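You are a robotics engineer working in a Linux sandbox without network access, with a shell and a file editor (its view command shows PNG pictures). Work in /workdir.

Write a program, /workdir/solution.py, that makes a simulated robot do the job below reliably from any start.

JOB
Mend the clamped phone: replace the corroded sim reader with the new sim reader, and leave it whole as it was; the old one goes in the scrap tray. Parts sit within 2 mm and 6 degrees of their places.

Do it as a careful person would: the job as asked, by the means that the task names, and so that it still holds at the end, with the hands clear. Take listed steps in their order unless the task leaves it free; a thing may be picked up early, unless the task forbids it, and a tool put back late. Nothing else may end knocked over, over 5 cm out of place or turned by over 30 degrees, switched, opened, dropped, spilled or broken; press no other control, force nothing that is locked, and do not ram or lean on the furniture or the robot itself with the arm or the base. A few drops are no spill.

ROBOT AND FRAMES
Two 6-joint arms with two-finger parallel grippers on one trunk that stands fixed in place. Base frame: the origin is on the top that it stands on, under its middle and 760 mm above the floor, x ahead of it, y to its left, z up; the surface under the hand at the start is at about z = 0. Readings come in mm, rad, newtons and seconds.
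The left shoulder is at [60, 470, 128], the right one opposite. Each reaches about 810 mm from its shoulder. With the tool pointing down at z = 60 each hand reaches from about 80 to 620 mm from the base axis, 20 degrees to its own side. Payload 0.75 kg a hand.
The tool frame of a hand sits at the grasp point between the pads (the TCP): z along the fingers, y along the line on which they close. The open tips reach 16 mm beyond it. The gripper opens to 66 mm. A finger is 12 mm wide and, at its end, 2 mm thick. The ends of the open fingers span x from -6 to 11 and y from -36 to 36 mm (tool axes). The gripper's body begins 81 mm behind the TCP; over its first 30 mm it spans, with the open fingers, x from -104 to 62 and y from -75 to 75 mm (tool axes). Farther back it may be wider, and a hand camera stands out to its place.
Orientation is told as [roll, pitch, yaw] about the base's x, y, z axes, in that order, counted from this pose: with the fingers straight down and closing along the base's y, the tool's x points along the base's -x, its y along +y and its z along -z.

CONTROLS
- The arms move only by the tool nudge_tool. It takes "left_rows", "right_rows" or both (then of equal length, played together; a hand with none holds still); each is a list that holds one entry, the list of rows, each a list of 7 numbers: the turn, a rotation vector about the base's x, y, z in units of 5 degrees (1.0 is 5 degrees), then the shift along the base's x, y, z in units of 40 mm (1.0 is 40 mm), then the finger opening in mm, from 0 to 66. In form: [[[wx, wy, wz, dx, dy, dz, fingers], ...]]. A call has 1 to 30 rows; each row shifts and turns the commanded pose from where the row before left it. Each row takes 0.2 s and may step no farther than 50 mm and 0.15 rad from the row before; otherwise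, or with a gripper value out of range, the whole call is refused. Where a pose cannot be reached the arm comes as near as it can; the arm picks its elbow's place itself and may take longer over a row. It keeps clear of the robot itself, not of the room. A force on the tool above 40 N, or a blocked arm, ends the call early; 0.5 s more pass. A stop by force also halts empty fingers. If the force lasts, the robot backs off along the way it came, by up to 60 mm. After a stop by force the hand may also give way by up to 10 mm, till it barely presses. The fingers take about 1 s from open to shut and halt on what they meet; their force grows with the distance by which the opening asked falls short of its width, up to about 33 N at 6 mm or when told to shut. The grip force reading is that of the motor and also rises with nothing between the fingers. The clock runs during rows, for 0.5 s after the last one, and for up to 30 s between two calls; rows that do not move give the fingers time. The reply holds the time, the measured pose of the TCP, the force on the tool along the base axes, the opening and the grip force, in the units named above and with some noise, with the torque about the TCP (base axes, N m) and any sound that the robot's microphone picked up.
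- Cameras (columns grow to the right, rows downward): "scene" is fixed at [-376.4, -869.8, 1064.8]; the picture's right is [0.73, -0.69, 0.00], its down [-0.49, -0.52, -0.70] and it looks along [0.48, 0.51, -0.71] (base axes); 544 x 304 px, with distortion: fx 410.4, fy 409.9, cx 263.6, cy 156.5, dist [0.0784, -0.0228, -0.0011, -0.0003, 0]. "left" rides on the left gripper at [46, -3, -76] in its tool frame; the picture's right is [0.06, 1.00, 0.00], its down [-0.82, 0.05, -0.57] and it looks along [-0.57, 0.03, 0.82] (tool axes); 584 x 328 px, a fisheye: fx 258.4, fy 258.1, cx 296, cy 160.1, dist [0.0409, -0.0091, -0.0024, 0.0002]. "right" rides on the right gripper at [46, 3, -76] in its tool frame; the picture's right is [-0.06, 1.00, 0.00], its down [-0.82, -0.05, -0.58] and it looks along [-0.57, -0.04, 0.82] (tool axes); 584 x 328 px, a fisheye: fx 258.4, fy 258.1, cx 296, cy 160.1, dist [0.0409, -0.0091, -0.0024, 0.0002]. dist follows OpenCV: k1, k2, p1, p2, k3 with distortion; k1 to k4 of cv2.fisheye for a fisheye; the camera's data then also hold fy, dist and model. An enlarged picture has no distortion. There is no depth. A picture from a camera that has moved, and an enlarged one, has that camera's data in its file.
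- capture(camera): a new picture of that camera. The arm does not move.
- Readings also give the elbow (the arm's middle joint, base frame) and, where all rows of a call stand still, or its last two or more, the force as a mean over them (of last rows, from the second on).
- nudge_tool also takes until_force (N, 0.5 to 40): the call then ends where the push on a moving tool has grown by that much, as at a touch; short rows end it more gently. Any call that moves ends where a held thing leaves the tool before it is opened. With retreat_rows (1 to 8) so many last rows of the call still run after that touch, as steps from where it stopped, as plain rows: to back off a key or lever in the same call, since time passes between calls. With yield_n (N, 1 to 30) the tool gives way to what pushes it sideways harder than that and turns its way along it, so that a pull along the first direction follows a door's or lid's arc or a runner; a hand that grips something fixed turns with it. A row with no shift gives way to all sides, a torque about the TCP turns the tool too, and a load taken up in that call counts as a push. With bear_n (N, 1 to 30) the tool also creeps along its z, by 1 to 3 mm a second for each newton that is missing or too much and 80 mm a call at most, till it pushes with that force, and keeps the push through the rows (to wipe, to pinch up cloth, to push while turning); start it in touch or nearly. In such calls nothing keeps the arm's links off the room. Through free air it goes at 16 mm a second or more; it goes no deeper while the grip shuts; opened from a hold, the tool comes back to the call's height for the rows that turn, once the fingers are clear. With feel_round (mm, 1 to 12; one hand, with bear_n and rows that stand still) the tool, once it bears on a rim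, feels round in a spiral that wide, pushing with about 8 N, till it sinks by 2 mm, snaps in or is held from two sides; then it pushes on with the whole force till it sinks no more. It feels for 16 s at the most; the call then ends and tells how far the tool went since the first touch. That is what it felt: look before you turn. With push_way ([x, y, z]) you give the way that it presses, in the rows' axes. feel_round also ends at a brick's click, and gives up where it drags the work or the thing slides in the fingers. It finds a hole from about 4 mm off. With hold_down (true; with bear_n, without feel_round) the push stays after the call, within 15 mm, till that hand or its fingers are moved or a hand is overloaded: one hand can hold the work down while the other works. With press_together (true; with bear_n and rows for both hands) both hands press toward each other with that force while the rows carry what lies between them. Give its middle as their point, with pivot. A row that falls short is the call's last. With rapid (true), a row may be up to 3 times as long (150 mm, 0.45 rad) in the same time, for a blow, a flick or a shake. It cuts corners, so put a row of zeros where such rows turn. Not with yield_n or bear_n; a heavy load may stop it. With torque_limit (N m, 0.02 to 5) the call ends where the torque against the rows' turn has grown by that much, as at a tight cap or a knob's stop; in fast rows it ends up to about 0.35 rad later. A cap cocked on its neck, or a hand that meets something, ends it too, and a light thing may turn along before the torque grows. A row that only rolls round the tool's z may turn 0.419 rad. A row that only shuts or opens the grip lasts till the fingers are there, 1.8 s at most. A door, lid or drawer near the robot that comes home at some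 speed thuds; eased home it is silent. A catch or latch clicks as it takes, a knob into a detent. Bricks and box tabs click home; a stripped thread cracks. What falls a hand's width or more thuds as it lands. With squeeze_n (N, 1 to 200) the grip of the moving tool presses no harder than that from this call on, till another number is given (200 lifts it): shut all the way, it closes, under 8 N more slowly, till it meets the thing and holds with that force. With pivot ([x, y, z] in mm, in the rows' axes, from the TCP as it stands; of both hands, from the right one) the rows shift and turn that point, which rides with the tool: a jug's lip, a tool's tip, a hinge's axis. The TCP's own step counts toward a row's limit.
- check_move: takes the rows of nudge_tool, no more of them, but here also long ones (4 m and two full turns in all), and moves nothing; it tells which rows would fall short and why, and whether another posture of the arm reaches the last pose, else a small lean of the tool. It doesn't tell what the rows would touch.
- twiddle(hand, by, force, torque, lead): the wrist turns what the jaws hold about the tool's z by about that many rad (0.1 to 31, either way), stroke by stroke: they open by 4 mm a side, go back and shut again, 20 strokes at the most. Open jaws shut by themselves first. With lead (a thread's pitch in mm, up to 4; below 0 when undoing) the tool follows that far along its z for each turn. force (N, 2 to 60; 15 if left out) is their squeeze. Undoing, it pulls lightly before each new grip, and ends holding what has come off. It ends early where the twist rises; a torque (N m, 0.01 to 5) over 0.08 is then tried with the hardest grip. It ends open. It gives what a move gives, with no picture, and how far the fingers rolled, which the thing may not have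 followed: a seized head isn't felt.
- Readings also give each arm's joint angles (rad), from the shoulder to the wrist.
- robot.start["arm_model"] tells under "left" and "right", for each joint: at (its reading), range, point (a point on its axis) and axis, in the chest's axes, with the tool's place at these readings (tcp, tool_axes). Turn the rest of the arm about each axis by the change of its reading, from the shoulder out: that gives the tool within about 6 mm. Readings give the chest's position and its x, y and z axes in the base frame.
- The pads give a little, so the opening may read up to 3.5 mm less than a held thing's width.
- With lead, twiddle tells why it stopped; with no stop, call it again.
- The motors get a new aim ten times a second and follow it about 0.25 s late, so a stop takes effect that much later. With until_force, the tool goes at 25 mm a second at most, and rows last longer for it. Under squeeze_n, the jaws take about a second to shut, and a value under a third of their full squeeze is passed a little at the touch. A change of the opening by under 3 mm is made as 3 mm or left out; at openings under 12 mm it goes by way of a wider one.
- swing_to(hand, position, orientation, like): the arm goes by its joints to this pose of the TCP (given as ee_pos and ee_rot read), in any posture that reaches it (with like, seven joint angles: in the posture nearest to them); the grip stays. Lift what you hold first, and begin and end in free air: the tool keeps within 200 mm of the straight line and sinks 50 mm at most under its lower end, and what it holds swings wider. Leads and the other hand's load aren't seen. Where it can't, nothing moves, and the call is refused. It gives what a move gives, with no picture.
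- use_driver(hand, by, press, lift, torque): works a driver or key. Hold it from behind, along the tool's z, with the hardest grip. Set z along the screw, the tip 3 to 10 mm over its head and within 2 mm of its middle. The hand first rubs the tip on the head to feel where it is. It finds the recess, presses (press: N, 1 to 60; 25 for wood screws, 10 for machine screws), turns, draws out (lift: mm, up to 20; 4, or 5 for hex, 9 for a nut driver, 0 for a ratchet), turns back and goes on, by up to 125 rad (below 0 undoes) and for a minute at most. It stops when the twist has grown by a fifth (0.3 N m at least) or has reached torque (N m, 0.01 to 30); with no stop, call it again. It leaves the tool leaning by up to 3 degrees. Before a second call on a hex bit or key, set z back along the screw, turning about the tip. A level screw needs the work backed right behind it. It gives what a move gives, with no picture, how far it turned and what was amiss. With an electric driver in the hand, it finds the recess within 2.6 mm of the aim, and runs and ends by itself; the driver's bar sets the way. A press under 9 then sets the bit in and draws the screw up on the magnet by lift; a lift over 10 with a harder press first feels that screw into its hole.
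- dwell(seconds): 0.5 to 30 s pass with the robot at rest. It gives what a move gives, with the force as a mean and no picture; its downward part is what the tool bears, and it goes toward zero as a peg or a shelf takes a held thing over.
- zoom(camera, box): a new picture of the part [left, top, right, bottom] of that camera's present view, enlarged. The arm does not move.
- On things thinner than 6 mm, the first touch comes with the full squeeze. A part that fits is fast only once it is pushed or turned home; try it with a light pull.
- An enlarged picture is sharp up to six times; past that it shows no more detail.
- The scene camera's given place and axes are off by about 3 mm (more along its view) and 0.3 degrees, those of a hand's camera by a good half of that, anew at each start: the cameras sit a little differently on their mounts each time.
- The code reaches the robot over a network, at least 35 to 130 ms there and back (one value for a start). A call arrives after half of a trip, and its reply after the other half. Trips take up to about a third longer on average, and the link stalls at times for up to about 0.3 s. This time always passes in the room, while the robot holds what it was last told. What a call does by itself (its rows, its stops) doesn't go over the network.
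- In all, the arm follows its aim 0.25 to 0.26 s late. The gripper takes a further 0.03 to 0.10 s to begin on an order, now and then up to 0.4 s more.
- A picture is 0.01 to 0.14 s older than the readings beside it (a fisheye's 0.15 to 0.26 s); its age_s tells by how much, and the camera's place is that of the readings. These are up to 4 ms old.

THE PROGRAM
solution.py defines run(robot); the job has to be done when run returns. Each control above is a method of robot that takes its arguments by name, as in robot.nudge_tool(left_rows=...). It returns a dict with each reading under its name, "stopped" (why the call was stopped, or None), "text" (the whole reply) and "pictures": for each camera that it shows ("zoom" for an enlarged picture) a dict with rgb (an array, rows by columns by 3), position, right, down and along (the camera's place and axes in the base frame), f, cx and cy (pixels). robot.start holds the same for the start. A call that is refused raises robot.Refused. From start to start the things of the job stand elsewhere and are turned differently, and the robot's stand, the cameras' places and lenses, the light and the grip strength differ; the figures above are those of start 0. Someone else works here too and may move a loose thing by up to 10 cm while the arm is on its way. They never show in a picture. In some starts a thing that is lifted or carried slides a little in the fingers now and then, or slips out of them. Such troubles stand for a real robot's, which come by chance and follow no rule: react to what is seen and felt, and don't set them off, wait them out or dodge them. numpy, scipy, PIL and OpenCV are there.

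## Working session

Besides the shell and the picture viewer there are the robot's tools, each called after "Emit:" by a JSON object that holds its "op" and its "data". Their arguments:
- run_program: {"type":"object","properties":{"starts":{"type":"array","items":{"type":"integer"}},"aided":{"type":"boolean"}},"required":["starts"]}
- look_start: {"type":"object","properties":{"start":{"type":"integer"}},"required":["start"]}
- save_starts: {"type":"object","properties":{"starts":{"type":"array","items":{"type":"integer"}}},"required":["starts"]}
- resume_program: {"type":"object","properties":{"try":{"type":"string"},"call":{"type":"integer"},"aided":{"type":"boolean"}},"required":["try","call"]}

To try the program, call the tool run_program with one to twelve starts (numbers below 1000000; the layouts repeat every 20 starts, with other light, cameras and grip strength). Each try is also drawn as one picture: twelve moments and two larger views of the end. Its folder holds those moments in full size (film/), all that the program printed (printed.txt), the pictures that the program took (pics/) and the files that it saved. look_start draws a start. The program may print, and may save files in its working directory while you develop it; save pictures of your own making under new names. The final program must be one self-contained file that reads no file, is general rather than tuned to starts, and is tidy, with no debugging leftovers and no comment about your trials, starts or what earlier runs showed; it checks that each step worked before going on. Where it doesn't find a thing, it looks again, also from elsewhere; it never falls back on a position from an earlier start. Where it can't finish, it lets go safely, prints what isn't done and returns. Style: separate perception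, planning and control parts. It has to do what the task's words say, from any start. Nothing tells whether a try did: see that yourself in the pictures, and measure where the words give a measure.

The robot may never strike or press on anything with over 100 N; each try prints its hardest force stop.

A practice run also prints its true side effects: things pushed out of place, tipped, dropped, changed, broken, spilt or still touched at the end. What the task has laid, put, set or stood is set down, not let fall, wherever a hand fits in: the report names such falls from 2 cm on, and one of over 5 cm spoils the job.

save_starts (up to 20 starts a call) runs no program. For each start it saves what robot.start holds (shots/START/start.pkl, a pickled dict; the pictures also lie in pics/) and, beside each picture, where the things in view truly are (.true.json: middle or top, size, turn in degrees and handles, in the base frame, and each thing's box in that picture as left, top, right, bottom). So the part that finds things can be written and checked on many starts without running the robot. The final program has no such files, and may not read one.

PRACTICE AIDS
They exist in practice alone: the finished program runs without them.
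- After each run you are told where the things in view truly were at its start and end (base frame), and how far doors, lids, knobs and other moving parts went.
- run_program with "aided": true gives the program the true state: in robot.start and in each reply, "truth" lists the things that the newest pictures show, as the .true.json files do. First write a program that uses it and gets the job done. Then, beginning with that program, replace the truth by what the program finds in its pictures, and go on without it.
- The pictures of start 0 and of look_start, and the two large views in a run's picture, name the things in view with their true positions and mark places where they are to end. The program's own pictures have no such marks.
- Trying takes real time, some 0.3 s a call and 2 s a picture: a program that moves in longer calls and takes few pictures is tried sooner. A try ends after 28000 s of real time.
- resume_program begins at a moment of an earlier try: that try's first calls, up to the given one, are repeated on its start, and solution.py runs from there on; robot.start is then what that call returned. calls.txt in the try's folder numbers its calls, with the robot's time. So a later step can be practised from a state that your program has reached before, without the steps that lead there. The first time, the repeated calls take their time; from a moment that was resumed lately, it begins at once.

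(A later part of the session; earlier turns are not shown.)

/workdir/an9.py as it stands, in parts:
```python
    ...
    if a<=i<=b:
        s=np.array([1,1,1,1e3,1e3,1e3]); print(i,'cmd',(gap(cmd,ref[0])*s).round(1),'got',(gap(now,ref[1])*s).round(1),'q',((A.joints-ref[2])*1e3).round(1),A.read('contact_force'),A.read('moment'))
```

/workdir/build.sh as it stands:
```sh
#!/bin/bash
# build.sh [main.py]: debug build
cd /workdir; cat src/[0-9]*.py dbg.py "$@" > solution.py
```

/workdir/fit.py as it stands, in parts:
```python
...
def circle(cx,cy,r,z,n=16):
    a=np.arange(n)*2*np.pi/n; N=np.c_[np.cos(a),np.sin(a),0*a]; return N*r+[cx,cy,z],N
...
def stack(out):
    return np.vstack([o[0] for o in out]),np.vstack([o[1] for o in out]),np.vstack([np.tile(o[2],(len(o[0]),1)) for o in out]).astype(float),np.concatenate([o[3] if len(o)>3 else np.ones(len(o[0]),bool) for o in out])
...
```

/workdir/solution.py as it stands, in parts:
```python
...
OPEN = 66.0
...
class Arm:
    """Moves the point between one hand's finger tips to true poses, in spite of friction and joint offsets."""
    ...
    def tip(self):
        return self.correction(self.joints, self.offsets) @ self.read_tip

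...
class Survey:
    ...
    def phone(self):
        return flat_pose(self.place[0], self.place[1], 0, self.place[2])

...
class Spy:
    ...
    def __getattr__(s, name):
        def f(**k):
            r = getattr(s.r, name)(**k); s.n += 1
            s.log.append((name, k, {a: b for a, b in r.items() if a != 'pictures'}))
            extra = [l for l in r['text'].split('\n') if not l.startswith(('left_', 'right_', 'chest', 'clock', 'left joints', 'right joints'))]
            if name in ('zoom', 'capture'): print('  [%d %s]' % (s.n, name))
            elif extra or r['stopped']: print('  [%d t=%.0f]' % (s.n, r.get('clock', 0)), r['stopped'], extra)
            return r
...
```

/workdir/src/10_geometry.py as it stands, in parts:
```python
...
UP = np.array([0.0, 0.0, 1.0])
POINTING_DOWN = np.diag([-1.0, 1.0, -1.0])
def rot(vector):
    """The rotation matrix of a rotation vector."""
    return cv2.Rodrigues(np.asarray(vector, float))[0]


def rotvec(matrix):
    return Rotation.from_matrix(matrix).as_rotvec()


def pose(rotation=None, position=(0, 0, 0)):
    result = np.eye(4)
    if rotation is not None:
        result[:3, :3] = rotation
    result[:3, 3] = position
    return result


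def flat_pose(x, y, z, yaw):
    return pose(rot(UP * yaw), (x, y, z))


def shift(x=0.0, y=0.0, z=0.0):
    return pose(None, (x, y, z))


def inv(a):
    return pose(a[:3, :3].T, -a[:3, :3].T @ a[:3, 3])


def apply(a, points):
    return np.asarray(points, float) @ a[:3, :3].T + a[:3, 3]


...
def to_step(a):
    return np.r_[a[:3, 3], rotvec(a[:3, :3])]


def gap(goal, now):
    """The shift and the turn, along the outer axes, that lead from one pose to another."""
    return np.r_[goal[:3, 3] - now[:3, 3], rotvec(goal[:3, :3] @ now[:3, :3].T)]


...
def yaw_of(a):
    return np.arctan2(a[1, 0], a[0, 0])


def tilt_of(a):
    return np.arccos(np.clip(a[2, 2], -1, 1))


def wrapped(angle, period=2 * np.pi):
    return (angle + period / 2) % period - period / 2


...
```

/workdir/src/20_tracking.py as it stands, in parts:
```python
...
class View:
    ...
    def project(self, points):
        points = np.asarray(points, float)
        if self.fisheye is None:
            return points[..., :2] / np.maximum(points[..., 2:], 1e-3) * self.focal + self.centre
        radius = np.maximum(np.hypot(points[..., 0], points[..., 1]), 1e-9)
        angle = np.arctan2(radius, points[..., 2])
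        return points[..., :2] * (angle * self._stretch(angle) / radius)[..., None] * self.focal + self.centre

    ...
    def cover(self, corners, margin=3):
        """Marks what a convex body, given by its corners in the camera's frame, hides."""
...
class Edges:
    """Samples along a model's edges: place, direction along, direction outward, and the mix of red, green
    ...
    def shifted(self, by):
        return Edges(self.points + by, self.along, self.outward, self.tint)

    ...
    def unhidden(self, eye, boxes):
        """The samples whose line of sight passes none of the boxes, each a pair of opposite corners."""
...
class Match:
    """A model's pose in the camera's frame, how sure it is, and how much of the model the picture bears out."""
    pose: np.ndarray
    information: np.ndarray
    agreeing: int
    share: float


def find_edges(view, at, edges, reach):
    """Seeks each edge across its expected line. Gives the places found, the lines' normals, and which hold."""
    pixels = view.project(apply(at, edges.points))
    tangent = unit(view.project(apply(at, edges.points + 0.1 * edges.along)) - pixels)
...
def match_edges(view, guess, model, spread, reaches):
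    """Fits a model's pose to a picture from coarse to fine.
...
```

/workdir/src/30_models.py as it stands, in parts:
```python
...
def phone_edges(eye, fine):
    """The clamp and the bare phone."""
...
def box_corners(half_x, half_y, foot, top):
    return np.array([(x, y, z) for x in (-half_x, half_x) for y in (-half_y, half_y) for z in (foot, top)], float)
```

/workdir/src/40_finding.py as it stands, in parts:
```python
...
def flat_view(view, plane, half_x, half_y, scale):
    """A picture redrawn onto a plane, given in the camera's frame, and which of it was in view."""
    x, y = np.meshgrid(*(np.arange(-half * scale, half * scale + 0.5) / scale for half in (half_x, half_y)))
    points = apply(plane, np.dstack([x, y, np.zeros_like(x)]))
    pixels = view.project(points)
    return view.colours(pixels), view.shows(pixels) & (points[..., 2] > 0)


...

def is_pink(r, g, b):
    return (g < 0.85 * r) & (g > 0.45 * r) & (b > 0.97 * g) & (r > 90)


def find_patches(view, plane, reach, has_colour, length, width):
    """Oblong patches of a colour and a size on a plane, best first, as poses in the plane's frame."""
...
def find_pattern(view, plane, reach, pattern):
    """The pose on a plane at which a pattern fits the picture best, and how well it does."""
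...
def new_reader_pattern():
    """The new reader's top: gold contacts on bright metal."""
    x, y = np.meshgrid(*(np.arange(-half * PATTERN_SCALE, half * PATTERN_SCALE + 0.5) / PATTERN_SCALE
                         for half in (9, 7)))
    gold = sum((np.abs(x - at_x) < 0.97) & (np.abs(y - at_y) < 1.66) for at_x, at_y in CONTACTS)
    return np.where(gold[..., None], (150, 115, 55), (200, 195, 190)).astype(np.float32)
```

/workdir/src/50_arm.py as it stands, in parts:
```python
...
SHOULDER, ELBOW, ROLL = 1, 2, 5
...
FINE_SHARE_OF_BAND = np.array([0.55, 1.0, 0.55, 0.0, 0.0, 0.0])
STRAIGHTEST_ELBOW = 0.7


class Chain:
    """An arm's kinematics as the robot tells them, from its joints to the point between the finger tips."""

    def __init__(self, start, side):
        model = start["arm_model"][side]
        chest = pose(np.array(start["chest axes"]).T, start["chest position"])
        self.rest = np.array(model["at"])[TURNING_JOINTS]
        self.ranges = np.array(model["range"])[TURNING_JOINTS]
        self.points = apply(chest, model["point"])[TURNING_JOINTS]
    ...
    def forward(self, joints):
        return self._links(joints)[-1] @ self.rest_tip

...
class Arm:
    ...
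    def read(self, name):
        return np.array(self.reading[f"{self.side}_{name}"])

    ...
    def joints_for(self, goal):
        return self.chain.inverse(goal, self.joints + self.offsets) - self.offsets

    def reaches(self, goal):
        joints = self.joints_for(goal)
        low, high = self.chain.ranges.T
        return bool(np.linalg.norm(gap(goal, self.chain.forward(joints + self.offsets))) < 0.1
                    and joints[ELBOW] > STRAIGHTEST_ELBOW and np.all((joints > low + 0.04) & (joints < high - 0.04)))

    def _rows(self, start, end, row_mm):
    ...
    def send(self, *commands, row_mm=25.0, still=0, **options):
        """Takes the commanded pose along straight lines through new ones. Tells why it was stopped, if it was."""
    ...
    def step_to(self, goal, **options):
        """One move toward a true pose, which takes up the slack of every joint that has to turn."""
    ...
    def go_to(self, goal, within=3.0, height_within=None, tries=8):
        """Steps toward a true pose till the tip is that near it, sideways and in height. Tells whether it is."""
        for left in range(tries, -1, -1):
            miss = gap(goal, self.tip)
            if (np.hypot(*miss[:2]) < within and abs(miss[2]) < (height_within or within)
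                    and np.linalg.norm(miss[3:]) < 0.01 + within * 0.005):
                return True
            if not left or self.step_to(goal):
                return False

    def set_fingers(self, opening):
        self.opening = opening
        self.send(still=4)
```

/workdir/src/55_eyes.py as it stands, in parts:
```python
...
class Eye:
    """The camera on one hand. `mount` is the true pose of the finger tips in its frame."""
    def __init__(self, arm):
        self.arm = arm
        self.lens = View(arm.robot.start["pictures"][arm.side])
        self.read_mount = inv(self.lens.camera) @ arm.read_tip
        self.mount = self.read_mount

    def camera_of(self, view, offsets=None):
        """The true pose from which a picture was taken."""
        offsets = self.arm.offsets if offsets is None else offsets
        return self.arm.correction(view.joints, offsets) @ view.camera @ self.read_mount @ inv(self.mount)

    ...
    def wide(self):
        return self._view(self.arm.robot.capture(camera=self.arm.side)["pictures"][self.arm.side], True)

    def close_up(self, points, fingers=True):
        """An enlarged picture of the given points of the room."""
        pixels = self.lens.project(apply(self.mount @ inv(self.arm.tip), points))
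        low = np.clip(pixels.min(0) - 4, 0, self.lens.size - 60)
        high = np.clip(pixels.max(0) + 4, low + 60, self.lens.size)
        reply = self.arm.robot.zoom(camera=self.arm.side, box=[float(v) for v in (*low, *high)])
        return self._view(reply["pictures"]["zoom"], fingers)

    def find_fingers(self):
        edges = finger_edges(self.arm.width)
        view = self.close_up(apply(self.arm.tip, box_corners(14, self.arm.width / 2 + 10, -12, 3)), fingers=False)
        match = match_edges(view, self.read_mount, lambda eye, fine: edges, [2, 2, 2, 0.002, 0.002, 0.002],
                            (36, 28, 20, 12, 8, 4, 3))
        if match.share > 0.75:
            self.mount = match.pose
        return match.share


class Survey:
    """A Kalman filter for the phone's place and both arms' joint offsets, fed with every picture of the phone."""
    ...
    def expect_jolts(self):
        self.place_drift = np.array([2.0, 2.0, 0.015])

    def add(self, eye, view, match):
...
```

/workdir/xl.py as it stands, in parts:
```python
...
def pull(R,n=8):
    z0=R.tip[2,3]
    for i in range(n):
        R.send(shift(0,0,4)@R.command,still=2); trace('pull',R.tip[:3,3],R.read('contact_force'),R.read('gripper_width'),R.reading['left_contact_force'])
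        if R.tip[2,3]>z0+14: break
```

```bash
cd /workdir && python3 - <<'EOF'
p='src/40_finding.py'; s=open(p).read()
s=s.replace('''def is_pink(''','''def is_green(r, g, b):
    return (g > 1.15 * r) & (g > 1.15 * b)


def is_pink(''')
s+='''

def edges_of_pattern(picture, scale, z, count=90):
    """Makes a model of the sharpest edges in a picture of a thing's top."""
    slopes = np.stack([cv2.Sobel(cv2.GaussianBlur(picture, (0, 0), 1), -1, *way) for way in ((1, 0), (0, 1))], -2)
    strength = np.linalg.norm(slopes, axis=(-2, -1))
    strength[:3] = strength[-3:] = strength[:, :3] = strength[:, -3:] = 0
    peaks = np.argwhere((strength == cv2.dilate(strength, np.ones((3, 3)))) & (strength > 0))
    rows, columns = peaks[np.argsort(-strength[tuple(peaks.T)])[:count]].T
    across, _, tint = np.linalg.svd(slopes[rows, columns])
    outward = np.c_[across[:, :, 0], np.zeros(len(rows))]
    places = (np.c_[columns, rows] - (np.array(picture.shape[1::-1]) - 1) / 2) / scale
    return Edges(np.c_[places, np.full(len(rows), z)], np.cross(UP, outward), outward, -tint[:, 0])
'''
open(p,'w').write(s)
EOF
cat > src/60_things.py <<'EOF'


# ======================================================================================================
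# Perception: where the things are
# ======================================================================================================

# How far a pose may lie from its guess, along and about the thing's own axes.
UNCALIBRATED = (8, 8, 12, 0.06, 0.06, 0.1)
ROUGH = (4, 4, 6, 0.02, 0.02, 0.08)
KNOWN = (2.5, 2.5, 2, 0.008, 0.008, 0.03)
ASKEW = (2, 2, 3, 0.1, 0.1, 0.06)
GRIPPED = (2, 0.7, 1.5, 0.025, 0.08, 0.02)


class Thing:
    """Something on the bench, known by a model of its edges, and sought by its colour or by its top's pattern."""

    def __init__(self, name, size, edges, colour=None, pattern=None):
        self.name, self.size, self.edges, self.colour, self.pattern = name, np.array(size), edges, colour, pattern
        self.pose = None

    def corners(self, margin=0.0):
        return box_corners(*self.size[:2] / 2 + margin, 0, self.size[2])

    def guesses(self, view, camera, around):
        """Poses that the thing may have, near a given one, by a picture."""
        top = self.size[2]
        if self.colour:
            plane = shift(*around[:3, 3] + UP * 0.8 * top)
            places = find_patches(view, inv(camera) @ plane, 250, self.colour, *self.size[:2])
            return [plane @ place @ flat_pose(0, 0, -0.8 * top, turn) for place in places[:2] for turn in (0, np.pi)]
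        planes = [shift(*around[:2, 3], z) for z in (7, 20, 33)]
        found = [(*find_pattern(view, inv(camera) @ plane, 75, self.pattern), plane) for plane in planes]
        return [plane @ place @ shift(z=-top) for score, place, plane in sorted(found, key=lambda f: -f[0])
                if score > 0.45]

    def match(self, view, guess, spread):
        """Fits the model to a picture, starting from a guess in the camera's frame. None if it doesn't fit."""
        widest = np.clip(1.5 * spread[0] * view.focal[0] / np.linalg.norm(guess[:3, 3]), 8, 40)
        reaches = [*np.round(np.geomspace(widest, 5, 5)), 4, 3]
        best = None
        for x, y, first in ((0, 0, 0), (0, 0, 3), (1, 0, 1), (-1, 0, 1), (0, 1, 1), (0, -1, 1)):
            match = match_edges(view, guess @ shift(x * spread[0], y * spread[1]), self.edges, spread, reaches[first:])
            if best is None or match.agreeing * match.share > best.agreeing * best.share:
                best = match
            if best.share > 0.9:
                break
        return best if best.share > 0.62 and best.agreeing >= 35 else None


class Part(Thing):
    """A part of the phone. `seat` is its pose in the phone's frame, `grip_at` the place of the finger tips on it,
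    and `lead_in` the height over its seat at which it first meets the phone."""

    def __init__(self, name, size, edges, seat, grip_at, lead_in, clicks, either_way=False, **looks):
        super().__init__(name, size, edges, **looks)
        self.seat, self.grip_at, self.lead_in = shift(*seat), shift(*grip_at), lead_in
        self.clicks, self.either_way = clicks, either_way

    def learn_looks(self, view, at):
        """Keeps the pattern of its top, seen at a pose in the camera's frame, to know it by later."""
        half, top = np.floor(self.size[:2] / 2 - 0.9), at @ shift(z=self.size[2])
        fine = flat_view(view, top, *half, 6.0)[0]
        self.pattern = cv2.GaussianBlur(fine, (0, 0), 1.2)[::3, ::3].copy()
        if self.edges is None:
            edges = edges_of_pattern(fine, 6.0, self.size[2])
            self.edges = lambda eye, fine: edges


class Phone(Thing):
    """The phone in its clamp. `stack` holds the parts that are in it, from the bottom up."""

    def __init__(self, stack):
        super().__init__("phone", (156, 74, 38), self._edges)
        self.stack = stack
        self.on_trial = None

    def _edges(self, eye, fine):
        parts = [part for part in (*self.stack, self.on_trial) if part]
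        boxes = [apply(part.seat, part.corners(0.2)[[0, -1]]) + (0, 0, 0.5) * np.array([[-1], [1]]) for part in parts]
        edges = phone_edges(eye, fine).unhidden(eye, boxes)
        if self.stack and self.stack[-1].edges and not self.on_trial:
            place = self.stack[-1].seat[:3, 3]
            edges += self.stack[-1].edges(eye - place, fine).shifted(place)
        return edges

    def guesses(self, view, camera, around):
        if self.stack and self.stack[-1].size[0] > 50:
            top = self.stack[-1]
            return [guess @ inv(top.seat) for guess in top.guesses(view, camera, around @ top.seat)]
        plane = shift(*around[:2, 3], 25)
        return [plane @ place @ flat_pose(0, 0, -25, turn) @ shift(-BAY)
                for place in find_patches(view, inv(camera) @ plane, 250, is_green, 42, 40)[:1]
                for turn in np.arange(4) * np.pi / 2]


class Hand:
    """An arm, its camera, and the part that it holds; `hold` is that part's pose in the frame of the tip."""

    def __init__(self, robot, side):
        self.arm = Arm(robot, side)
        self.eye = Eye(self.arm)
        self.own_end = 1 if side == "right" else -1
        self.held, self.hold = None, None


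class Sight:
    """Looks at things with a hand's camera, from where the hand is."""

    def __init__(self, phone, hands):
        self.phone = phone
        self.survey = Survey([hand.arm for hand in hands])

    def picture(self, hand, points):
        """A close-up of these points. What the hand holds is measured in it, and then masked."""
        part = hand.held
        if part:
            points = np.vstack([points, apply(hand.arm.tip @ hand.hold, part.corners())])
        view = hand.eye.close_up(points)
        if part:
            match = part.match(view, hand.eye.mount @ hand.hold, GRIPPED)
            view.shows_held = bool(match)
            hand.hold = inv(hand.eye.mount) @ match.pose if match else hand.hold
            view.cover(apply(hand.eye.mount @ hand.hold, part.corners(0.3)))
        return view

    def measure(self, hand, view, thing, guess, spread):
        """Sets a thing's pose by a picture, if the picture bears it out near the guess."""
        match = thing.match(view, inv(hand.eye.camera_of(view)) @ guess, spread)
        if match:
            if thing is self.phone:
                self.survey.add(hand.eye, view, match)
            thing.pose = hand.eye.camera_of(view) @ match.pose
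        return bool(match)

    def check(self, hand, thing, spread=KNOWN):
        """A picture that shows a thing at about its last pose, which is set anew; None if it isn't there."""
        view = self.picture(hand, apply(thing.pose, thing.corners(2 * spread[0] + 3)))
        return view if self.measure(hand, view, thing, thing.pose, spread) else None

    def spot(self, hand, thing, around, spread=ROUGH):
        """Seeks a thing anywhere in view round a pose."""
        view = hand.eye.wide() if thing.colour or thing is self.phone else \
            self.picture(hand, apply(shift(*around[:2, 3]), box_corners(70, 70, 0, 30)))
        close = None
        for guess in thing.guesses(view, hand.eye.camera_of(view), around):
            if close is None or np.linalg.norm(guess[:3, 3] - aimed_at) > 8:
                close, aimed_at = self.picture(hand, apply(guess, thing.corners(10))), guess[:3, 3]
            if self.measure(hand, close, thing, guess, spread):
                return True
        return False
EOF
cat > src/70_planning.py <<'EOF'


# ======================================================================================================
# Planning
# ======================================================================================================

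CLEAR_HEIGHT = 48.0
HOLDER_AT, HOLDER_LEAN, HOLDER_OPENING = -38.0, -0.78, 59.0


def upright(thing_pose):
    return flat_pose(*thing_pose[:3, 3], yaw_of(thing_pose))


def raised(a, by):
    return shift(z=by) @ a


def hand_pose(place, turn=0.0, lean=0.0):
    """The tip at a place, closing along its y. With no turn the camera is on its -x side; a negative lean tips
    the hand toward the camera's side."""
    return place @ pose(rot(UP * turn) @ POINTING_DOWN @ rot([0, lean, 0]))


def home_turn(hand):
    """The turn, in the phone's frame, that puts a hand's camera on the side of its own shoulder."""
    return np.pi if hand.own_end > 0 else 0.0


def viewpoint(hand, target, distance, swing=0.0):
    """A pose within reach from which the hand's camera sees a point, just clear of the finger tips."""
    in_tip_frame = inv(hand.eye.mount)[:3, 3] + distance * np.array([-np.sin(0.34), 0, np.cos(0.34)])
    turn = hand.own_end * (np.pi / 2 - swing)
    for lean in np.arange(-0.1, -0.8, -0.1):
        goal = hand_pose(shift(*target), turn, lean) @ shift(*-in_tip_frame)
        if hand.arm.reaches(goal):
            break
    return goal


def resting_pose(hand, phone):
    return hand_pose(flat_pose(290, phone.pose[1, 3] - hand.own_end * 210, 150, 0), hand.own_end * np.pi / 2)


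def holder_pose(phone, height):
    """The left hand leans away from the right one and stands astride the phone, on the clamp's plate."""
    return hand_pose(upright(phone.pose) @ shift(HOLDER_AT, 0, PLATE_TOP + 3.5 + height), 0, HOLDER_LEAN)


def spots_aside(phone):
    """Places on the bench between the phone and the robot, the nearest to the phone's bay first."""
    places = [(x, y) for x in range(-130, 131, 10) for y in (-100, -115, -130, -145, -160)]
    places.sort(key=lambda place: np.hypot(place[0] - 20, 2 * place[1] + 200))
    frame = flat_pose(*phone.pose[:2, 3], 0, yaw_of(phone.pose))
    return [frame @ shift(x, y) for x, y in places]


def clearance(part, at, other):
    """About the gap between a part at a pose and another thing."""
    between = other.pose[:2, 3] - at[:2, 3]
    return max(abs(between @ axis) - sum(np.abs(axis @ where[:2, :2]) @ thing.size[:2] / 2
                                         for thing, where in ((part, at), (other, other.pose)))
               for axis in (*at[:2, :2].T, *other.pose[:2, :2].T))
EOF
cat > src/80_job.py <<'EOF'


# ======================================================================================================
# Control: the job
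# ======================================================================================================

class Setback(Exception):
    """A step went wrong in a way that another attempt may mend."""


class GiveUp(Exception):
    """The job can't be finished."""


class Repair:
    def __init__(self, robot):
        self.left, self.right = self.hands = Hand(robot, "left"), Hand(robot, "right")
        reader = dict(size=(20, 16, 4.6), seat=(BAY, 0, 25.05), grip_at=(0, 0, 2.3), lead_in=1.8, clicks=True,
                      either_way=True)
        self.old_reader = Part("old SIM reader", edges=None, **reader)
        self.new_reader = Part("new SIM reader", edges=new_reader_edges, pattern=new_reader_pattern(), **reader)
        self.battery = Part("battery", (54, 36, 5.8), battery_edges, seat=(BAY, 0, 29.9), grip_at=(0, 0, 2.2),
                            lead_in=6.0, clicks=False)
        self.cover = Part("cover", (112, 47.6, 13.9), cover_edges, seat=(0, 0, 24.1), grip_at=(6, 0, 5.0),
                          lead_in=12.0, clicks=True, colour=is_red)
        self.phone = Phone([self.old_reader, self.battery, self.cover])
        self.tray = Thing("scrap tray", (80, 60, 16), tray_edges, colour=is_yellow)
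        self.pad = Thing("spare part pad", (56, 46, 5), None, colour=is_pink)
        self.sight = Sight(self.phone, self.hands)
        self.holding_down = False

    # ----- moving -----

    def move(self, hand, goal, within=3.0, height_within=None, tries=8):
        """Goes to a pose, by way of a height that clears everything, and notices the loss of a held part."""
        arm = hand.arm
        clear = CLEAR_HEIGHT + (hand.held.grip_at[2, 3] if hand.held else 4)
        miss = gap(goal, arm.tip)
        if np.hypot(*miss[:2]) > 12 or np.linalg.norm(miss[3:]) > 0.25:
            if arm.tip[2, 3] < clear - 2:
                arm.go_to(raised(arm.tip, clear - arm.tip[2, 3]), within=4)
                self.check_grip(hand)
            if goal[2, 3] < clear:
                arm.go_to(raised(goal, clear - goal[2, 3]), within=6)
                self.check_grip(hand)
        there = arm.go_to(goal, within, height_within, tries)
        self.check_grip(hand)
        return there

    def check_grip(self, hand):
        part = hand.held
        if part:
            part.pose = hand.arm.tip @ hand.hold
            if hand.arm.width < part.size[1] - 4:
                hand.held = None
                hand.arm.set_fingers(OPEN)
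                raise Setback(f"the {part.name} slipped out")

    def rest(self, hand):
        self.move(hand, resting_pose(hand, self.phone), within=20)

    def make_way_for(self, hand):
        other = self.left if hand is self.right else self.right
        if not (other is self.left and self.holding_down):
            self.rest(other)

    # ----- looking -----

    def find(self, hand, thing, around, spread=ROUGH):
        """Seeks a thing from one viewpoint after another."""
        for x, y, swing in ((0, 0, 0), (0, 0, 0.8), (-80, 0, 0.4), (0, 90, 0.4), (0, -90, 0.4), (80, 0, 0.4),
                            (-80, 90, 0.4), (-80, -90, 0.4), (70, 90, 0.4), (70, -90, 0.4)):
            place = shift(x, y) @ around
            self.move(hand, viewpoint(hand, (*place[:2, 3], 20), 210, swing), within=15)
            if self.sight.spot(hand, thing, place, spread):
                return
        raise GiveUp(f"the {thing.name} was not found")

    def survey_bench(self):
        """Finds the phone and calibrates both arms and their cameras by it."""
        self.phone.pose = flat_pose(320, -20, 0, -np.pi / 2)
        for hand in self.hands:
            hand.arm.go_to(raised(resting_pose(hand, self.phone), 40), within=20)
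        for hand in (self.right, self.left):
            self.make_way_for(hand)
            self.find(hand, self.phone, self.phone.pose, UNCALIBRATED)
            hand.eye.find_fingers()
            for distance, swing in ((180, 0.9), (190, -0.4), (150, 0.2)):
                self.move(hand, viewpoint(hand, self.phone.pose[:3, 3] + 25 * UP, distance, swing), within=10)
                if not (self.sight.check(hand, self.phone, UNCALIBRATED)
                        or self.sight.spot(hand, self.phone, self.phone.pose, UNCALIBRATED)):
                    self.find(hand, self.phone, self.phone.pose, UNCALIBRATED)
        self.sight.survey.expect_jolts()

    def see_phone(self, hand):
        view = self.sight.check(hand, self.phone) or self.sight.check(hand, self.phone, ROUGH)
        if not view:
            raise Setback("the phone is not where it was")
        return view

    # ----- holding the clamp down -----

    def hold_down(self):
        arm = self.left.arm
        arm.set_fingers(HOLDER_OPENING)
        self.move(self.left, holder_pose(self.phone, 32), within=3)
        self.see_phone(self.left)
        arm.go_to(holder_pose(self.phone, 14), within=1.5)
        arm.go_to(holder_pose(self.phone, 3), within=1.2, height_within=2)
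        arm.send(still=10, bear_n=18, push_way=[0, 0, -1], hold_down=True)
        self.holding_down = True

    def let_go_of_clamp(self):
        arm = self.left.arm
        self.holding_down = False
        arm.command = arm.read_tip
        arm.go_to(holder_pose(self.phone, 40), within=6)

    # ----- taking and setting down -----

    def grip(self, hand, part, goal):
        arm = hand.arm
        arm.go_to(raised(goal, part.size[2] - part.grip_at[2, 3] + 3), within=1.2, height_within=2)
        arm.go_to(goal, within=1.0, height_within=0.55, tries=14)
        arm.set_fingers(0)
        if abs(arm.width - part.size[1] + 1.1) > 1.6:
            arm.set_fingers(part.size[1] + 10)
            arm.go_to(raised(goal, 22))
            raise Setback(f"the fingers missed the {part.name}")
        hand.held, hand.hold = part, inv(goal) @ part.pose
        hand.hold[2, 3] -= goal[2, 3] - arm.tip[2, 3]

    def take_out(self, part):
        hand, arm = self.right, self.right.arm
        arm.set_fingers(part.size[1] + 12)
        self.move(hand, raised(hand_pose(self.phone.pose @ part.seat @ part.grip_at), 28))
        view = self.see_phone(hand)
        part.pose = self.phone.pose @ part.seat
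        if not part.colour:
            part.learn_looks(view, inv(hand.eye.camera_of(view)) @ part.pose)
        self.grip(hand, part, hand_pose(part.pose @ part.grip_at))
        start = arm.tip
        arm.step_to(raised(start, 3.5))
        for _ in range(14):
            if arm.tip[2, 3] > start[2, 3] + part.lead_in + 3 or arm.send(raised(arm.command, 3), still=1):
                break
        self.phone.stack.remove(part)
        self.lift(hand)

    def lift(self, hand):
        part, arm = hand.held, hand.arm
        self.move(hand, raised(arm.tip, CLEAR_HEIGHT + part.grip_at[2, 3] - arm.tip[2, 3]), within=4)
        self.sight.picture(hand, np.zeros((0, 3)))

    def choose_grip(self, part, hands, destination=None):
        for hand in hands:
            turns = (home_turn(hand), home_turn(hand) + np.pi)
            if abs(wrapped(yaw_of(part.pose) - yaw_of(self.phone.pose))) > np.pi / 2 and part.either_way:
                part.pose = part.pose @ flat_pose(0, 0, 0, np.pi)
            for turn in turns:
                if all(hand.arm.reaches(raised(hand_pose(at @ part.grip_at, turn), 25))
                       for at in (part.pose, part.pose if destination is None else destination)):
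                    return hand, turn
        return None, None

    def pick_up(self, hand, part, turn):
        hand.arm.set_fingers(part.size[1] + 14)
        self.move(hand, raised(hand_pose(upright(part.pose) @ part.grip_at, turn), 28))
        if not self.sight.check(hand, part, ROUGH):
            raise Setback(f"the {part.name} is not where it was")
        self.grip(hand, part, hand_pose(upright(part.pose) @ part.grip_at, turn))
        self.lift(hand)

    def release(self, hand):
        part, arm = hand.held, hand.arm
        part.pose = arm.tip @ hand.hold
        hand.held = None
        arm.set_fingers(part.size[1] + 9)
        arm.go_to(raised(arm.tip, 26), within=4)

    def set_down(self, hand, place):
        part = hand.held
        self.move(hand, raised(place @ inv(hand.hold), 8), within=3)
        self.move(hand, raised(place @ inv(hand.hold), -0.5), within=3, height_within=1, tries=3)
        self.release(hand)
        part.pose = place
        self.sight.check(hand, part, ROUGH)

    def free_spot(self, part, hands):
        others = [thing for thing in (self.cover, self.battery, self.new_reader, self.tray)
                  if thing is not part and thing.pose is not None and thing not in self.phone.stack]
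        for place in spots_aside(self.phone):
            if (all(clearance(part, place, other) > 30 for other in others)
                    and all(hand.arm.reaches(raised(hand_pose(place, home_turn(hand)), 45)) for hand in hands)):
                return place
        raise GiveUp(f"there is no room to lay the {part.name} aside")

    # ----- fitting -----

    def lower_into_seat(self, hand):
        part, arm = hand.held, hand.arm

        def goal(height):
            return raised(self.phone.pose @ part.seat @ inv(hand.hold), height)

        self.move(hand, goal(max(part.lead_in + 12, 24)))
        self.see_phone(hand)
        self.move(hand, goal(part.lead_in + 4), within=1.5)
        self.see_phone(hand)
        self.move(hand, goal(part.lead_in + 1.5), within=0.45, height_within=1.0, tries=16)
        for _ in range(4 + int(part.lead_in / 2)):
            height = arm.tip[2, 3] - goal(0)[2, 3]
            if height < 0.6:
                break
            arm.step_to(goal(max(height - 2.8, -1)))
        return height

    def press(self, hand, force):
        arm = hand.arm
        arm.sounds = ""
        arm.send(still=10, bear_n=force, push_way=[0, 0, -1])
        return arm.sounds

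    def seat_error(self, hand, part):
        self.phone.on_trial = part
        view = self.see_phone(hand)
        self.phone.on_trial = None
        seat = self.phone.pose @ part.seat
        if self.sight.measure(hand, view, part, seat, ASKEW):
            return to_step(inv(seat) @ part.pose)

    def install(self, part):
        seat = self.phone.pose @ part.seat
        hand, turn = self.choose_grip(part, (self.right, self.left), seat)
        if hand is None:
            hand, turn = self.choose_grip(part, (self.right, self.left))
            self.make_way_for(hand)
            self.pick_up(hand, part, turn)
            self.set_down(hand, self.free_spot(part, self.hands))
            hand, turn = self.choose_grip(part, (self.right, self.left), seat)
        self.make_way_for(hand)
        self.pick_up(hand, part, turn)
        self.lower_into_seat(hand)
        self.press(hand, 20)
        self.release(hand)
        self.seat_error(hand, part)
        self.phone.stack.append(part)

    def run(self):
        self.survey_bench()
        self.hold_down()
        for part in (self.cover, self.battery):
            self.take_out(part)
            self.set_down(self.right, self.free_spot(part, [self.right]))
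        self.take_out(self.old_reader)
        self.let_go_of_clamp()
        self.rest(self.left)
        self.find(self.right, self.tray, self.phone.pose @ shift(150, 0, 10))
        self.set_down(self.right, upright(self.tray.pose) @ flat_pose(0, 0, 4, wrapped(yaw_of(self.phone.pose) - yaw_of(self.tray.pose))))
        self.rest(self.right)
        self.find(self.left, self.new_reader, self.phone.pose @ shift(-150, 0, 10))
        for part in (self.new_reader, self.battery, self.cover):
            self.install(part)
        for hand in self.hands:
            self.rest(hand)
EOF
cat > dbg.py <<'EOF'


np.set_printoptions(precision=2, suppress=True, linewidth=200)
import pickle as _pk, traceback as _tb
_D = dict(depth=0, spy=None, k=0)
def trace(*a):
    print('  ' * _D['depth'] + ' '.join(str(round(float(v), 2)) if isinstance(v, (float, np.floating)) else str(v) for v in a), flush=True)
class Spy:
    def __init__(s, robot): s.r = robot; s.start = robot.start; s.Refused = robot.Refused; s.n = 0; s.log = []; _D['spy'] = s
    def __getattr__(s, name):
        def f(**k):
            r = getattr(s.r, name)(**k); s.n += 1
            s.log.append((name, k, {a: b for a, b in r.items() if a != 'pictures'}))
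            extra = [l for l in r['text'].split('\n') if not l.startswith(('left_', 'right_', 'chest', 'clock', 'left joints', 'right joints'))]
            if name not in ('zoom', 'capture') and (extra or r['stopped']): trace('!! [%d t=%.0f]' % (s.n, r.get('clock', 0)), r['stopped'], extra)
            return r
        return f
    def save(s): _pk.dump(s.log, open('log.pkl', 'wb'))
def _fmt(v):
    if isinstance(v, Hand): return v.arm.side
    if isinstance(v, Thing): return v.name
    if isinstance(v, np.ndarray) and v.shape == (4, 4): return '<%.1f %.1f %.1f yaw %.1f tilt %.1f>' % (*v[:3, 3], np.degrees(yaw_of(v)), np.degrees(min(tilt_of(v), np.pi - tilt_of(v))))
    if isinstance(v, View): return 'view'
    if isinstance(v, (tuple, list)): return '(' + ','.join(_fmt(a) for a in v) + ')'
    if isinstance(v, (float, np.floating)): return '%.2f' % v
    if isinstance(v, np.ndarray) and v.shape == (6,): return _st(v)
    return str(v)
def _st(s): return '[%.2f %.2f %.2f | %.1f %.1f %.1f]' % (*s[:3], *np.degrees(s[3:]))
def _wrap(cls, name):
    f = getattr(cls, name)
    def g(self, *a, **k):
        trace('#%d' % _D['spy'].n, name, *map(_fmt, a)); _D['depth'] += 1
        try:
            r = f(self, *a, **k)
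            if r is not None: trace('->', _fmt(r))
            return r
        except (Setback, GiveUp) as e: trace('** raised', repr(e)); raise
        finally: _D['depth'] -= 1
    setattr(cls, name, g)
for _n, _f in list(vars(Repair).items()):
    if callable(_f) and not _n.startswith('__') and _n not in ('move', 'check_grip', 'make_way_for', 'see_phone'): _wrap(Repair, _n)
def _patch(cls, name):
    def deco(g):
        f = getattr(cls, name); setattr(cls, name, lambda self, *a, **k: g(f, self, *a, **k))
    return deco
@_patch(Thing, 'match')
def _(f, self, view, guess, spread):
    m = f(self, view, guess, spread); _D['k'] += 1; T = m.pose if m else guess
    im = view.rgb[:, :, ::-1].astype(np.uint8).copy(); cv2.drawContours(im, cv2.findContours(view.blind, cv2.RETR_LIST, cv2.CHAIN_APPROX_SIMPLE)[0], -1, (255, 255, 0), 1)
    e = self.edges(inv(T)[:3, 3], True); fo, n, ok, iv = find_edges(view, T, e, 3); u = view.project(apply(T, e.points)); g = ok & (np.abs(((fo - u) * n).sum(1)) < 1.5)
    for p, a, b, c in zip(u, g, ok, iv):
        if c: cv2.circle(im, tuple(int(k * 16) for k in p), 20, (0, 255, 0) if a else (0, 255, 255) if b else (255, 0, 255), -1, cv2.LINE_AA, 4)
    cv2.imwrite('m%03d.jpg' % _D['k'], im, [1, 88])
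    if not m or m.share < .8: _pk.dump((view.rgb.astype(np.uint8), {a: b for a, b in vars(view).items() if a != 'rgb'}, guess, spread, self.name), open('m%03d.pkl' % _D['k'], 'wb'))
    trace('m%03d' % _D['k'], self.name, *((m.agreeing, m.share, _st(to_step(inv(guess) @ m.pose))) if m else ('NO MATCH',)))
    return m
@_patch(Survey, 'add')
def _(f, self, eye, view, match):
    f(self, eye, view, match)
    trace('     survey', self.state[:2], np.degrees(self.state[2]), np.degrees(eye.arm.offsets), _fmt(eye.camera_of(view) @ match.pose))
@_patch(Eye, 'find_fingers')
def _(f, self):
    r = f(self); trace('fingers', self.arm.side, r, to_step(inv(self.read_mount) @ self.mount)[:3]); return r
@_patch(Sight, 'picture')
def _(f, self, hand, points):
    v = f(self, hand, points)
    if hand.held: h = inv(hand.hold); trace('     tip in part', h[:3, 3], np.degrees(rotvec(h[:3, :3] @ POINTING_DOWN.T @ (np.eye(3) if h[0, 0] < 0 else np.diag([-1, -1, 1.])))))
    return v
@_patch(Arm, 'go_to')
def _(f, self, goal, within=3.0, height_within=None, tries=8):
    n = _D['spy'].n; _D['quiet'] = True
    try: r = f(self, goal, within, height_within, tries)
    finally: _D['quiet'] = False
    if not r or within < 1.1: trace('go', self.side, 'ok' if r else 'FAILED', _D['spy'].n - n, 'steps', _fmt(goal), _st(gap(self.tip, goal)), self.read('contact_force'))
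    return r
@_patch(Arm, 'step_to')
def _(f, self, goal, **k):
    q = _D.get('quiet'); _D['quiet'] = True
    try: r = f(self, goal, **k)
    finally: _D['quiet'] = q
    if not q: trace('step', self.tip[:3, 3], _st(gap(self.tip, goal)), self.read('contact_force'))
    return r
@_patch(Arm, 'send')
def _(f, self, *a, **k):
    r = f(self, *a, **k)
    if not _D.get('quiet'): trace('send', self.side, self.tip[:3, 3], 'F', self.read('contact_force'), 'w', self.width, 'cmd-read', (self.command - self.read_tip)[:3, 3], 'L', self.reading['left_contact_force'][2], self.reading.get('left_still pressing with', ''), k.get('bear_n', ''))
    return r
EOF
cat > exp.py <<'EOF'
def run(robot):
    robot=Spy(robot)
    try: Repair(robot).run()
    except Exception: _tb.print_exc(file=__import__('sys').stdout)
    finally: robot.save()
EOF
./build.sh exp.py && python3 -c "import solution"
```

```text
(no output)
```

Emit:
{"op": "run_program", "data": {"starts": [0]}}

```text
start 0: the program ran to its end; ended at 43 s after 31 calls; force stops 2, the hardest at 54 N; side effects: kp cover is still touched; picture: runs/018_start0/film.png
truly, at the start (base frame, mm): clamped keypad phone middle [293.0, 10.0, 19.0], turned -90.0 degrees; new sim reader middle [295.0, 170.0, 18.0], turned -90.0 degrees; battery cover middle [293.0, 10.0, 32.0], turned -90.0 degrees; scrap tray top [278.0, -187.0, 17.0], turned -97.0 degrees; scrap tray middle [278.0, -187.0, 21.0], turned -97.0 degrees; opening card middle [380.0, -34.0, 4.0], turned -20.0 degrees; glue remover middle [454.0, -174.0, 28.0], turned 9.0 degrees; toothbrush middle [446.0, -91.0, 12.0], turned -4.0 degrees; precision screwdriver middle [440.0, -108.0, 12.0], turned -3.0 degrees; right mouse button middle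 [380.0, -263.0, 37.0], slid to -0.0 (shut 0.0, open 1.0); scroll wheel middle [379.0, -276.0, 41.0], turned to 0.0 degrees (shut 0.0, open 360.0); computer mouse middle [355.0, -277.0, 32.0], turned 4.0 degrees; left mouse button middle [382.0, -289.0, 37.0], slid to -0.0 (shut 0.0, open 1.0); slim screwdriver middle [486.0, -129.0, 4.0], turned 0.0 degrees; spare part pad middle [295.0, 170.0, 10.0], turned -90.0 degrees; tweezer leg middle [413.0, 24.0, 7.0], turned to -0.0 degrees (shut 0.0, open 5.0)
truly, at the end (base frame, mm): clamped keypad phone middle [296.0, 7.0, 19.0], turned -90.0 degrees; new sim reader middle [295.0, 170.0, 18.0], turned -90.0 degrees; battery cover middle [296.0, 7.0, 32.0], turned -90.0 degrees; scrap tray top [278.0, -187.0, 17.0], turned -97.0 degrees; spare part pad middle [295.0, 170.0, 10.0], turned -90.0 degrees; scrap tray middle [278.0, -187.0, 21.0], turned -97.0 degrees; right mouse button middle [380.0, -263.0, 37.0], slid to -0.0 (shut 0.0, open 1.0); opening card middle [380.0, -34.0, 4.0], turned -20.0 degrees; scroll wheel middle [379.0, -276.0, 41.0], turned to 0.0 degrees (shut 0.0, open 360.0); computer mouse middle [355.0, -277.0, 32.0], turned 4.0 degrees; tweezer leg middle [414.0, 24.0, 7.0], turned to -0.0 degrees (shut 0.0, open 5.0); left mouse button middle [382.0, -289.0, 37.0], slid to -0.0 (shut 0.0, open 1.0); silicone work mat middle [400.0, 100.0, 4.0], turned -90.0 degrees; tweezers middle [409.0, 17.0, 7.0], turned -159.0 degrees; magnet pin middle [422.0, 97.0, 16.0], turned -85.0 degrees; glue remover middle [454.0, -174.0, 28.0], turned 9.0 degrees
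truly, parts that move: right mouse button slides from 0 (shut) to 1 (open) mm: -0 at the start, -0 to -0 on the way, -0 at the end; scroll wheel turns from 0 (shut) to 360 (open) degrees: 0 at the start, 0 to 0 on the way, 0 at the end; left mouse button slides from 0 (shut) to 1 (open) mm: -0 at the start, -0 to -0 on the way, -0 at the end; tweezer leg turns from 0 (shut) to 5 (open) degrees: -0 at the start, -0 to -0 on the way, -0 at the end; remover speed button slides from 0 (shut) to 1 (open) mm: -0 at the start, -0 to -0 on the way, -0 at the end
ne 213 0.77 [-0.66 1.10 -1.75 | -0.2 -0.1 1.8]
         survey [280.81  16.05] 92.41 [ 0.37 -1.39  1.69 -0.84  2.2   1.21] <280.8 16.0 -0.7 yaw 92.4 tilt 0.1>
  #24 hold_down
    send left [283.24  28.3   77.07] F [-0.9  2.7  1.7] w 59.0 cmd-read [-0.6  -2.4  -1.94] L 1.7  
    !! [26 t=39] None ['left hand out of reach, approached as far as the arm can: row 23 (row 23: joint 5 at its end (1 is at the shoulder); short by 1.0 mm and 0.052 rad)']
    !! [28 t=41] stopped in row 2 (left hand): the force on the tool passed its limit at 54 N (the readings are from after the stop); the commanded pose is now the measured one ['left hand out of reach, approached as far as the arm can: row 2 (row 2: joint 5 at its end (1 is at the shoulder); short by 7.0 mm and 0.0 rad)', 'stops so far: 1, the hardest at 54 N', 'stopped in row 2 (left hand): the force on the tool passed its limit at 54 N (the readings are from after the stop); the commanded pose is now the measured one']
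    go left FAILED 3 steps <282.4 -22.0 52.0 yaw -87.6 tilt 44.7> [-51.75 86.61 -9.62 | 0.1 -1.4 6.0] [  3.7 -12.2   4.9]
    !! [29 t=42] stopped in row 2 (left hand): the force on the tool passed its limit at 40 N (the readings are from after the stop); the commanded pose is now the measured one ['left hand out of reach, approached as far as the arm can: row 2 (row 2: joint 5 at its end (1 is at the shoulder); short by 10.0 mm and 0.035 rad)', 'stops so far: 2, the hardest at 54 N', 'stopped in row 2 (left hand): the force on the tool passed its limit at 40 N (the readings are from after the stop); the commanded pose is now the measured one']
    go left FAILED 1 steps <282.4 -22.0 48.2 yaw -87.6 tilt 44.7> [-50.49 80.60 -5.24 | -1.4 -1.0 5.5] [ 0.7 -5.4  2.3]
    m009 phone NO MATCH
    m010 phone NO MATCH
    ** raised Setback('the phone is not where it was')
  ** raised Setback('the phone is not where it was')
Traceback (most recent call last):
  File "solution.py", line 1287, in run
    try: Repair(robot).run()
         ~~~~~~~~~~~~~~~~~^^
  File "solution.py", line 1231, in g
    r = f(self, *a, **k)
  File "solution.py", line 1183, in run
    self.hold_down()
    ~~~~~~~~~~~~~~^^
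  File "solution.py", line 1231, in g
    r = f(self, *a, **k)
  File "solution.py", line 1039, in hold_down
    self.see_phone(self.left)
    ~~~~~~~~~~~~~~^^^^^^^^^^^
  File "solution.py", line 1030, in see_phone
    raise Setback("the phone is not where it was")
<run_path>.Setback: the phone is not where it was
```

```bash
cd /workdir && python3 - <<'EOF'
p='src/60_things.py'; s=open(p).read()
old=s[s.index("    def measure(self, hand, view, thing, guess, spread):"):]
new='''    def measure(self, hand, view, thing, guesses, spread):
        """Sets a thing's pose by the guess that a picture bears out best, if it bears out any."""
        matches = [thing.match(view, inv(hand.eye.camera_of(view)) @ guess, spread) for guess in guesses]
        match = max(filter(None, matches), key=lambda match: match.worth, default=None)
        if match:
            if thing is self.phone:
                self.survey.add(hand.eye, view, match)
            thing.pose = hand.eye.camera_of(view) @ match.pose
        return bool(match)

    def check(self, hand, thing, spread=KNOWN):
        """A picture that shows a thing at about its last pose, which is set anew; None if it isn't there."""
        view = self.picture(hand, apply(thing.pose, thing.corners(2 * spread[0] + 3)))
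        return view if self.measure(hand, view, thing, [thing.pose], spread) else None

    def spot(self, hand, thing, around, spread=ROUGH):
        """Seeks a thing anywhere in view round a pose."""
        view = hand.eye.wide() if thing.colour or thing is self.phone else \\
            self.picture(hand, apply(shift(*around[:2, 3]), box_corners(70, 70, 0, 30)))
        guesses = thing.guesses(view, hand.eye.camera_of(view), around)
        while guesses:
            near = [np.linalg.norm((guess - guesses[0])[:2, 3]) < 15 for guess in guesses]
            view = self.picture(hand, apply(guesses[0], thing.corners(10)))
            if self.measure(hand, view, thing, [guess for guess, is_near in zip(guesses, near) if is_near], spread):
                return True
            guesses = [guess for guess, is_near in zip(guesses, near) if not is_near]
        return False
'''
s=s.replace(old,new).replace("match.agreeing * match.share > best.agreeing * best.share","match.worth > best.worth")
open(p,'w').write(s)
p='src/20_tracking.py'; s=open(p).read()
s=s.replace('''    share: float
''','''    share: float

    @property
    def worth(self):
        return self.agreeing * self.share
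''')
open(p,'w').write(s)
p='src/50_arm.py'; s=open(p).read()
s=s.replace('''    def reaches(self, goal):
        joints = self.joints_for(goal)
        low, high = self.chain.ranges.T
        return bool(np.linalg.norm(gap(goal, self.chain.forward(joints + self.offsets))) < 0.1
                    and joints[ELBOW] > STRAIGHTEST_ELBOW and np.all((joints > low + 0.04) & (joints < high - 0.04)))
''','''    def reaches(self, goal, spare=0.05):
        """Whether the arm gets to a pose, with so much to spare in each joint and more in the elbow."""
        joints = self.joints_for(goal)
        low, high = self.chain.ranges.T
        return bool(np.linalg.norm(gap(goal, self.chain.forward(joints + self.offsets))) < 0.1
                    and joints[ELBOW] > STRAIGHTEST_ELBOW + 5 * spare
                    and np.all((joints > low + spare) & (joints < high - spare)))
''').replace("STRAIGHTEST_ELBOW = 0.7","STRAIGHTEST_ELBOW = 0.45")
s=s.replace('''        for left in range(tries, -1, -1):
''','''        if not self.reaches(goal, spare=0.0):
            raise Setback(f"the {self.side} hand can't reach there")
        for left in range(tries, -1, -1):
''')
s=s.replace('''class Chain:''','''class Setback(Exception):
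    """A step went wrong in a way that another attempt may mend."""


class Chain:''')
open(p,'w').write(s)
p='src/80_job.py'; s=open(p).read()
s=s.replace('''class Setback(Exception):
    """A step went wrong in a way that another attempt may mend."""


''','').replace("self.sight.measure(hand, view, part, seat, ASKEW)","self.sight.measure(hand, view, part, [seat], ASKEW)")
open(p,'w').write(s)
p='exp.py'; s=open(p).read()
s='''def run(robot):
    import io,contextlib
    robot=Spy(robot); out=io.StringIO()
    with contextlib.redirect_stdout(out):
        try: Repair(robot).run(); print('FINISHED')
        except Exception: _tb.print_exc(file=out)
    robot.save(); open('trace.txt','w').write(out.getvalue())
    print('\\n'.join(l.strip()[:170] for l in out.getvalue().split('\\n') if any(k in l for k in ('!!','**','FINISHED','Error','FAILED')))[-900:])
'''
open(p,'w').write(s)
EOF
./build.sh exp.py && python3 -c "import solution"; head -40 runs/018_start0/printed.txt; ls runs/018_start0
```

```text
#0 run
  #0 survey_bench
    #2 rest left
    #3 find right phone <320.0 -20.0 0.0 yaw -90.0 tilt 0.0> (8,8,12,0.06,0.06,0.10)
      m001 phone 250 0.88 [4.36 -1.30 -7.85 | -3.3 2.0 -0.1]
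           survey [278.5   20.45] 94.24 [-0.   -0.3  -0.14  3.8   0.83  0.28] <278.5 20.4 -0.0 yaw 94.2 tilt 0.0>
    fingers right 0.99 [-3.36 -0.47  2.29]
    m002 phone 214 0.81 [-2.58 -0.35 0.00 | -0.2 0.4 -1.5]
         survey [279.37  18.79] 91.19 [-0.   -0.31 -0.1   3.8   0.59  1.87] <279.5 18.8 -0.0 yaw 91.2 tilt 0.2>
    m003 phone 243 0.83 [-2.65 -1.51 0.94 | 0.4 -0.4 2.8]
         survey [282.44  16.84] 93.61 [-0.    0.06 -0.64  3.64  0.81  2.28] <282.4 16.9 0.3 yaw 93.6 tilt 0.2>
    m004 phone 230 0.8 [1.89 1.47 -0.70 | -0.4 0.2 -1.9]
         survey [280.3   18.35] 91.28 [-0.   -0.05 -0.48  3.7   0.77  2.64] <280.4 18.4 -0.2 yaw 91.3 tilt 0.2>
    #13 rest right
    #14 find left phone <280.4 18.4 -0.2 yaw 91.3 tilt 0.2> (8,8,12,0.06,0.06,0.10)
      m005 phone 235 0.83 [0.96 -0.65 2.88 | -0.8 2.3 -0.3]
           survey [289.73  13.05] 90.38 [-0.47 -0.45  0.6  -0.42  2.34 -0.87] <289.7 13.0 0.0 yaw 90.4 tilt 0.0>
    fingers left 0.94 [-1.93  1.7  -1.76]
    m006 phone 201 0.77 [1.44 2.40 -2.89 | -0.0 -0.0 0.8]
         survey [282.09  16.1 ] 92.07 [ 0.12 -1.3   1.59 -0.62  2.2   0.61] <282.2 16.1 -1.0 yaw 92.1 tilt 0.1>
    m007 phone 251 0.84 [0.47 -0.82 1.87 | 0.3 0.3 -1.7]
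         survey [283.57  16.04] 90.52 [ 0.22 -1.06  1.3  -0.81  2.29  0.93] <283.5 16.0 0.3 yaw 90.5 tilt 0.2>
    m008 phone 213 0.77 [-0.66 1.10 -1.75 | -0.2 -0.1 1.8]
         survey [280.81  16.05] 92.41 [ 0.37 -1.39  1.69 -0.84  2.2   1.21] <280.8 16.0 -0.7 yaw 92.4 tilt 0.1>
  #24 hold_down
    send left [283.24  28.3   77.07] F [-0.9  2.7  1.7] w 59.0 cmd-read [-0.6  -2.4  -1.94] L 1.7  
    !! [26 t=39] None ['left hand out of reach, approached as far as the arm can: row 23 (row 23: joint 5 at its end (1 is at the shoulder); short by 1.0 mm and 0.052 rad)']
    !! [28 t=41] stopped in row 2 (left hand): the force on the tool passed its limit at 54 N (the readings are from after the stop); the commanded pose is now the measured one ['left hand out of reach, approached as far as the arm can: row 2 (row 2: joint 5 at its end (1 is at the shoulder); short by 7.0 mm and 0.0 rad)', 'stops so far: 1, the hardest at 54 N', 'stopped in row 2 (left hand): the force on the tool passed its limit at 54 N (the readings are from after the stop); the commanded pose is now the measured one']
    go left FAILED 3 steps <282.4 -22.0 52.0 yaw -87.6 tilt 44.7> [-51.75 86.61 -9.62 | 0.1 -1.4 6.0] [  3.7 -12.2   4.9]
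    !! [29 t=42] stopped in row 2 (left hand): the force on the tool passed its limit at 40 N (the readings are from after the stop); the commanded pose is now the measured one ['left hand out of reach, approached as far as the arm can: row 2 (row 2: joint 5 at its end (1 is at the shoulder); short by 10.0 mm and 0.035 rad)', 'stops so far: 2, the hardest at 54 N', 'stopped in row 2 (left hand): the force on the tool passed its limit at 40 N (the readings are from after the stop); the commanded pose is now the measured one']
    go left FAILED 1 steps <282.4 -22.0 48.2 yaw -87.6 tilt 44.7> [-50.49 80.60 -5.24 | -1.4 -1.0 5.5] [ 0.7 -5.4  2.3]
    m009 phone NO MATCH
    m010 phone NO MATCH
    ** raised Setback('the phone is not where it was')
  ** raised Setback('the phone is not where it was')
Traceback (most recent call last):
  File "solution.py", line 1287, in run
    try: Repair(robot).run()
         ~~~~~~~~~~~~~~~~~^^
  File "solution.py", line 1231, in g
calls.txt
film
film.png
log.pkl
m001.jpg
m002.jpg
m003.jpg
m004.jpg
m005.jpg
m006.jpg
m006.pkl
m007.jpg
m008.jpg
m008.pkl
m009.jpg
m009.pkl
m010.jpg
m010.pkl
pics
printed.txt
solution.py
```

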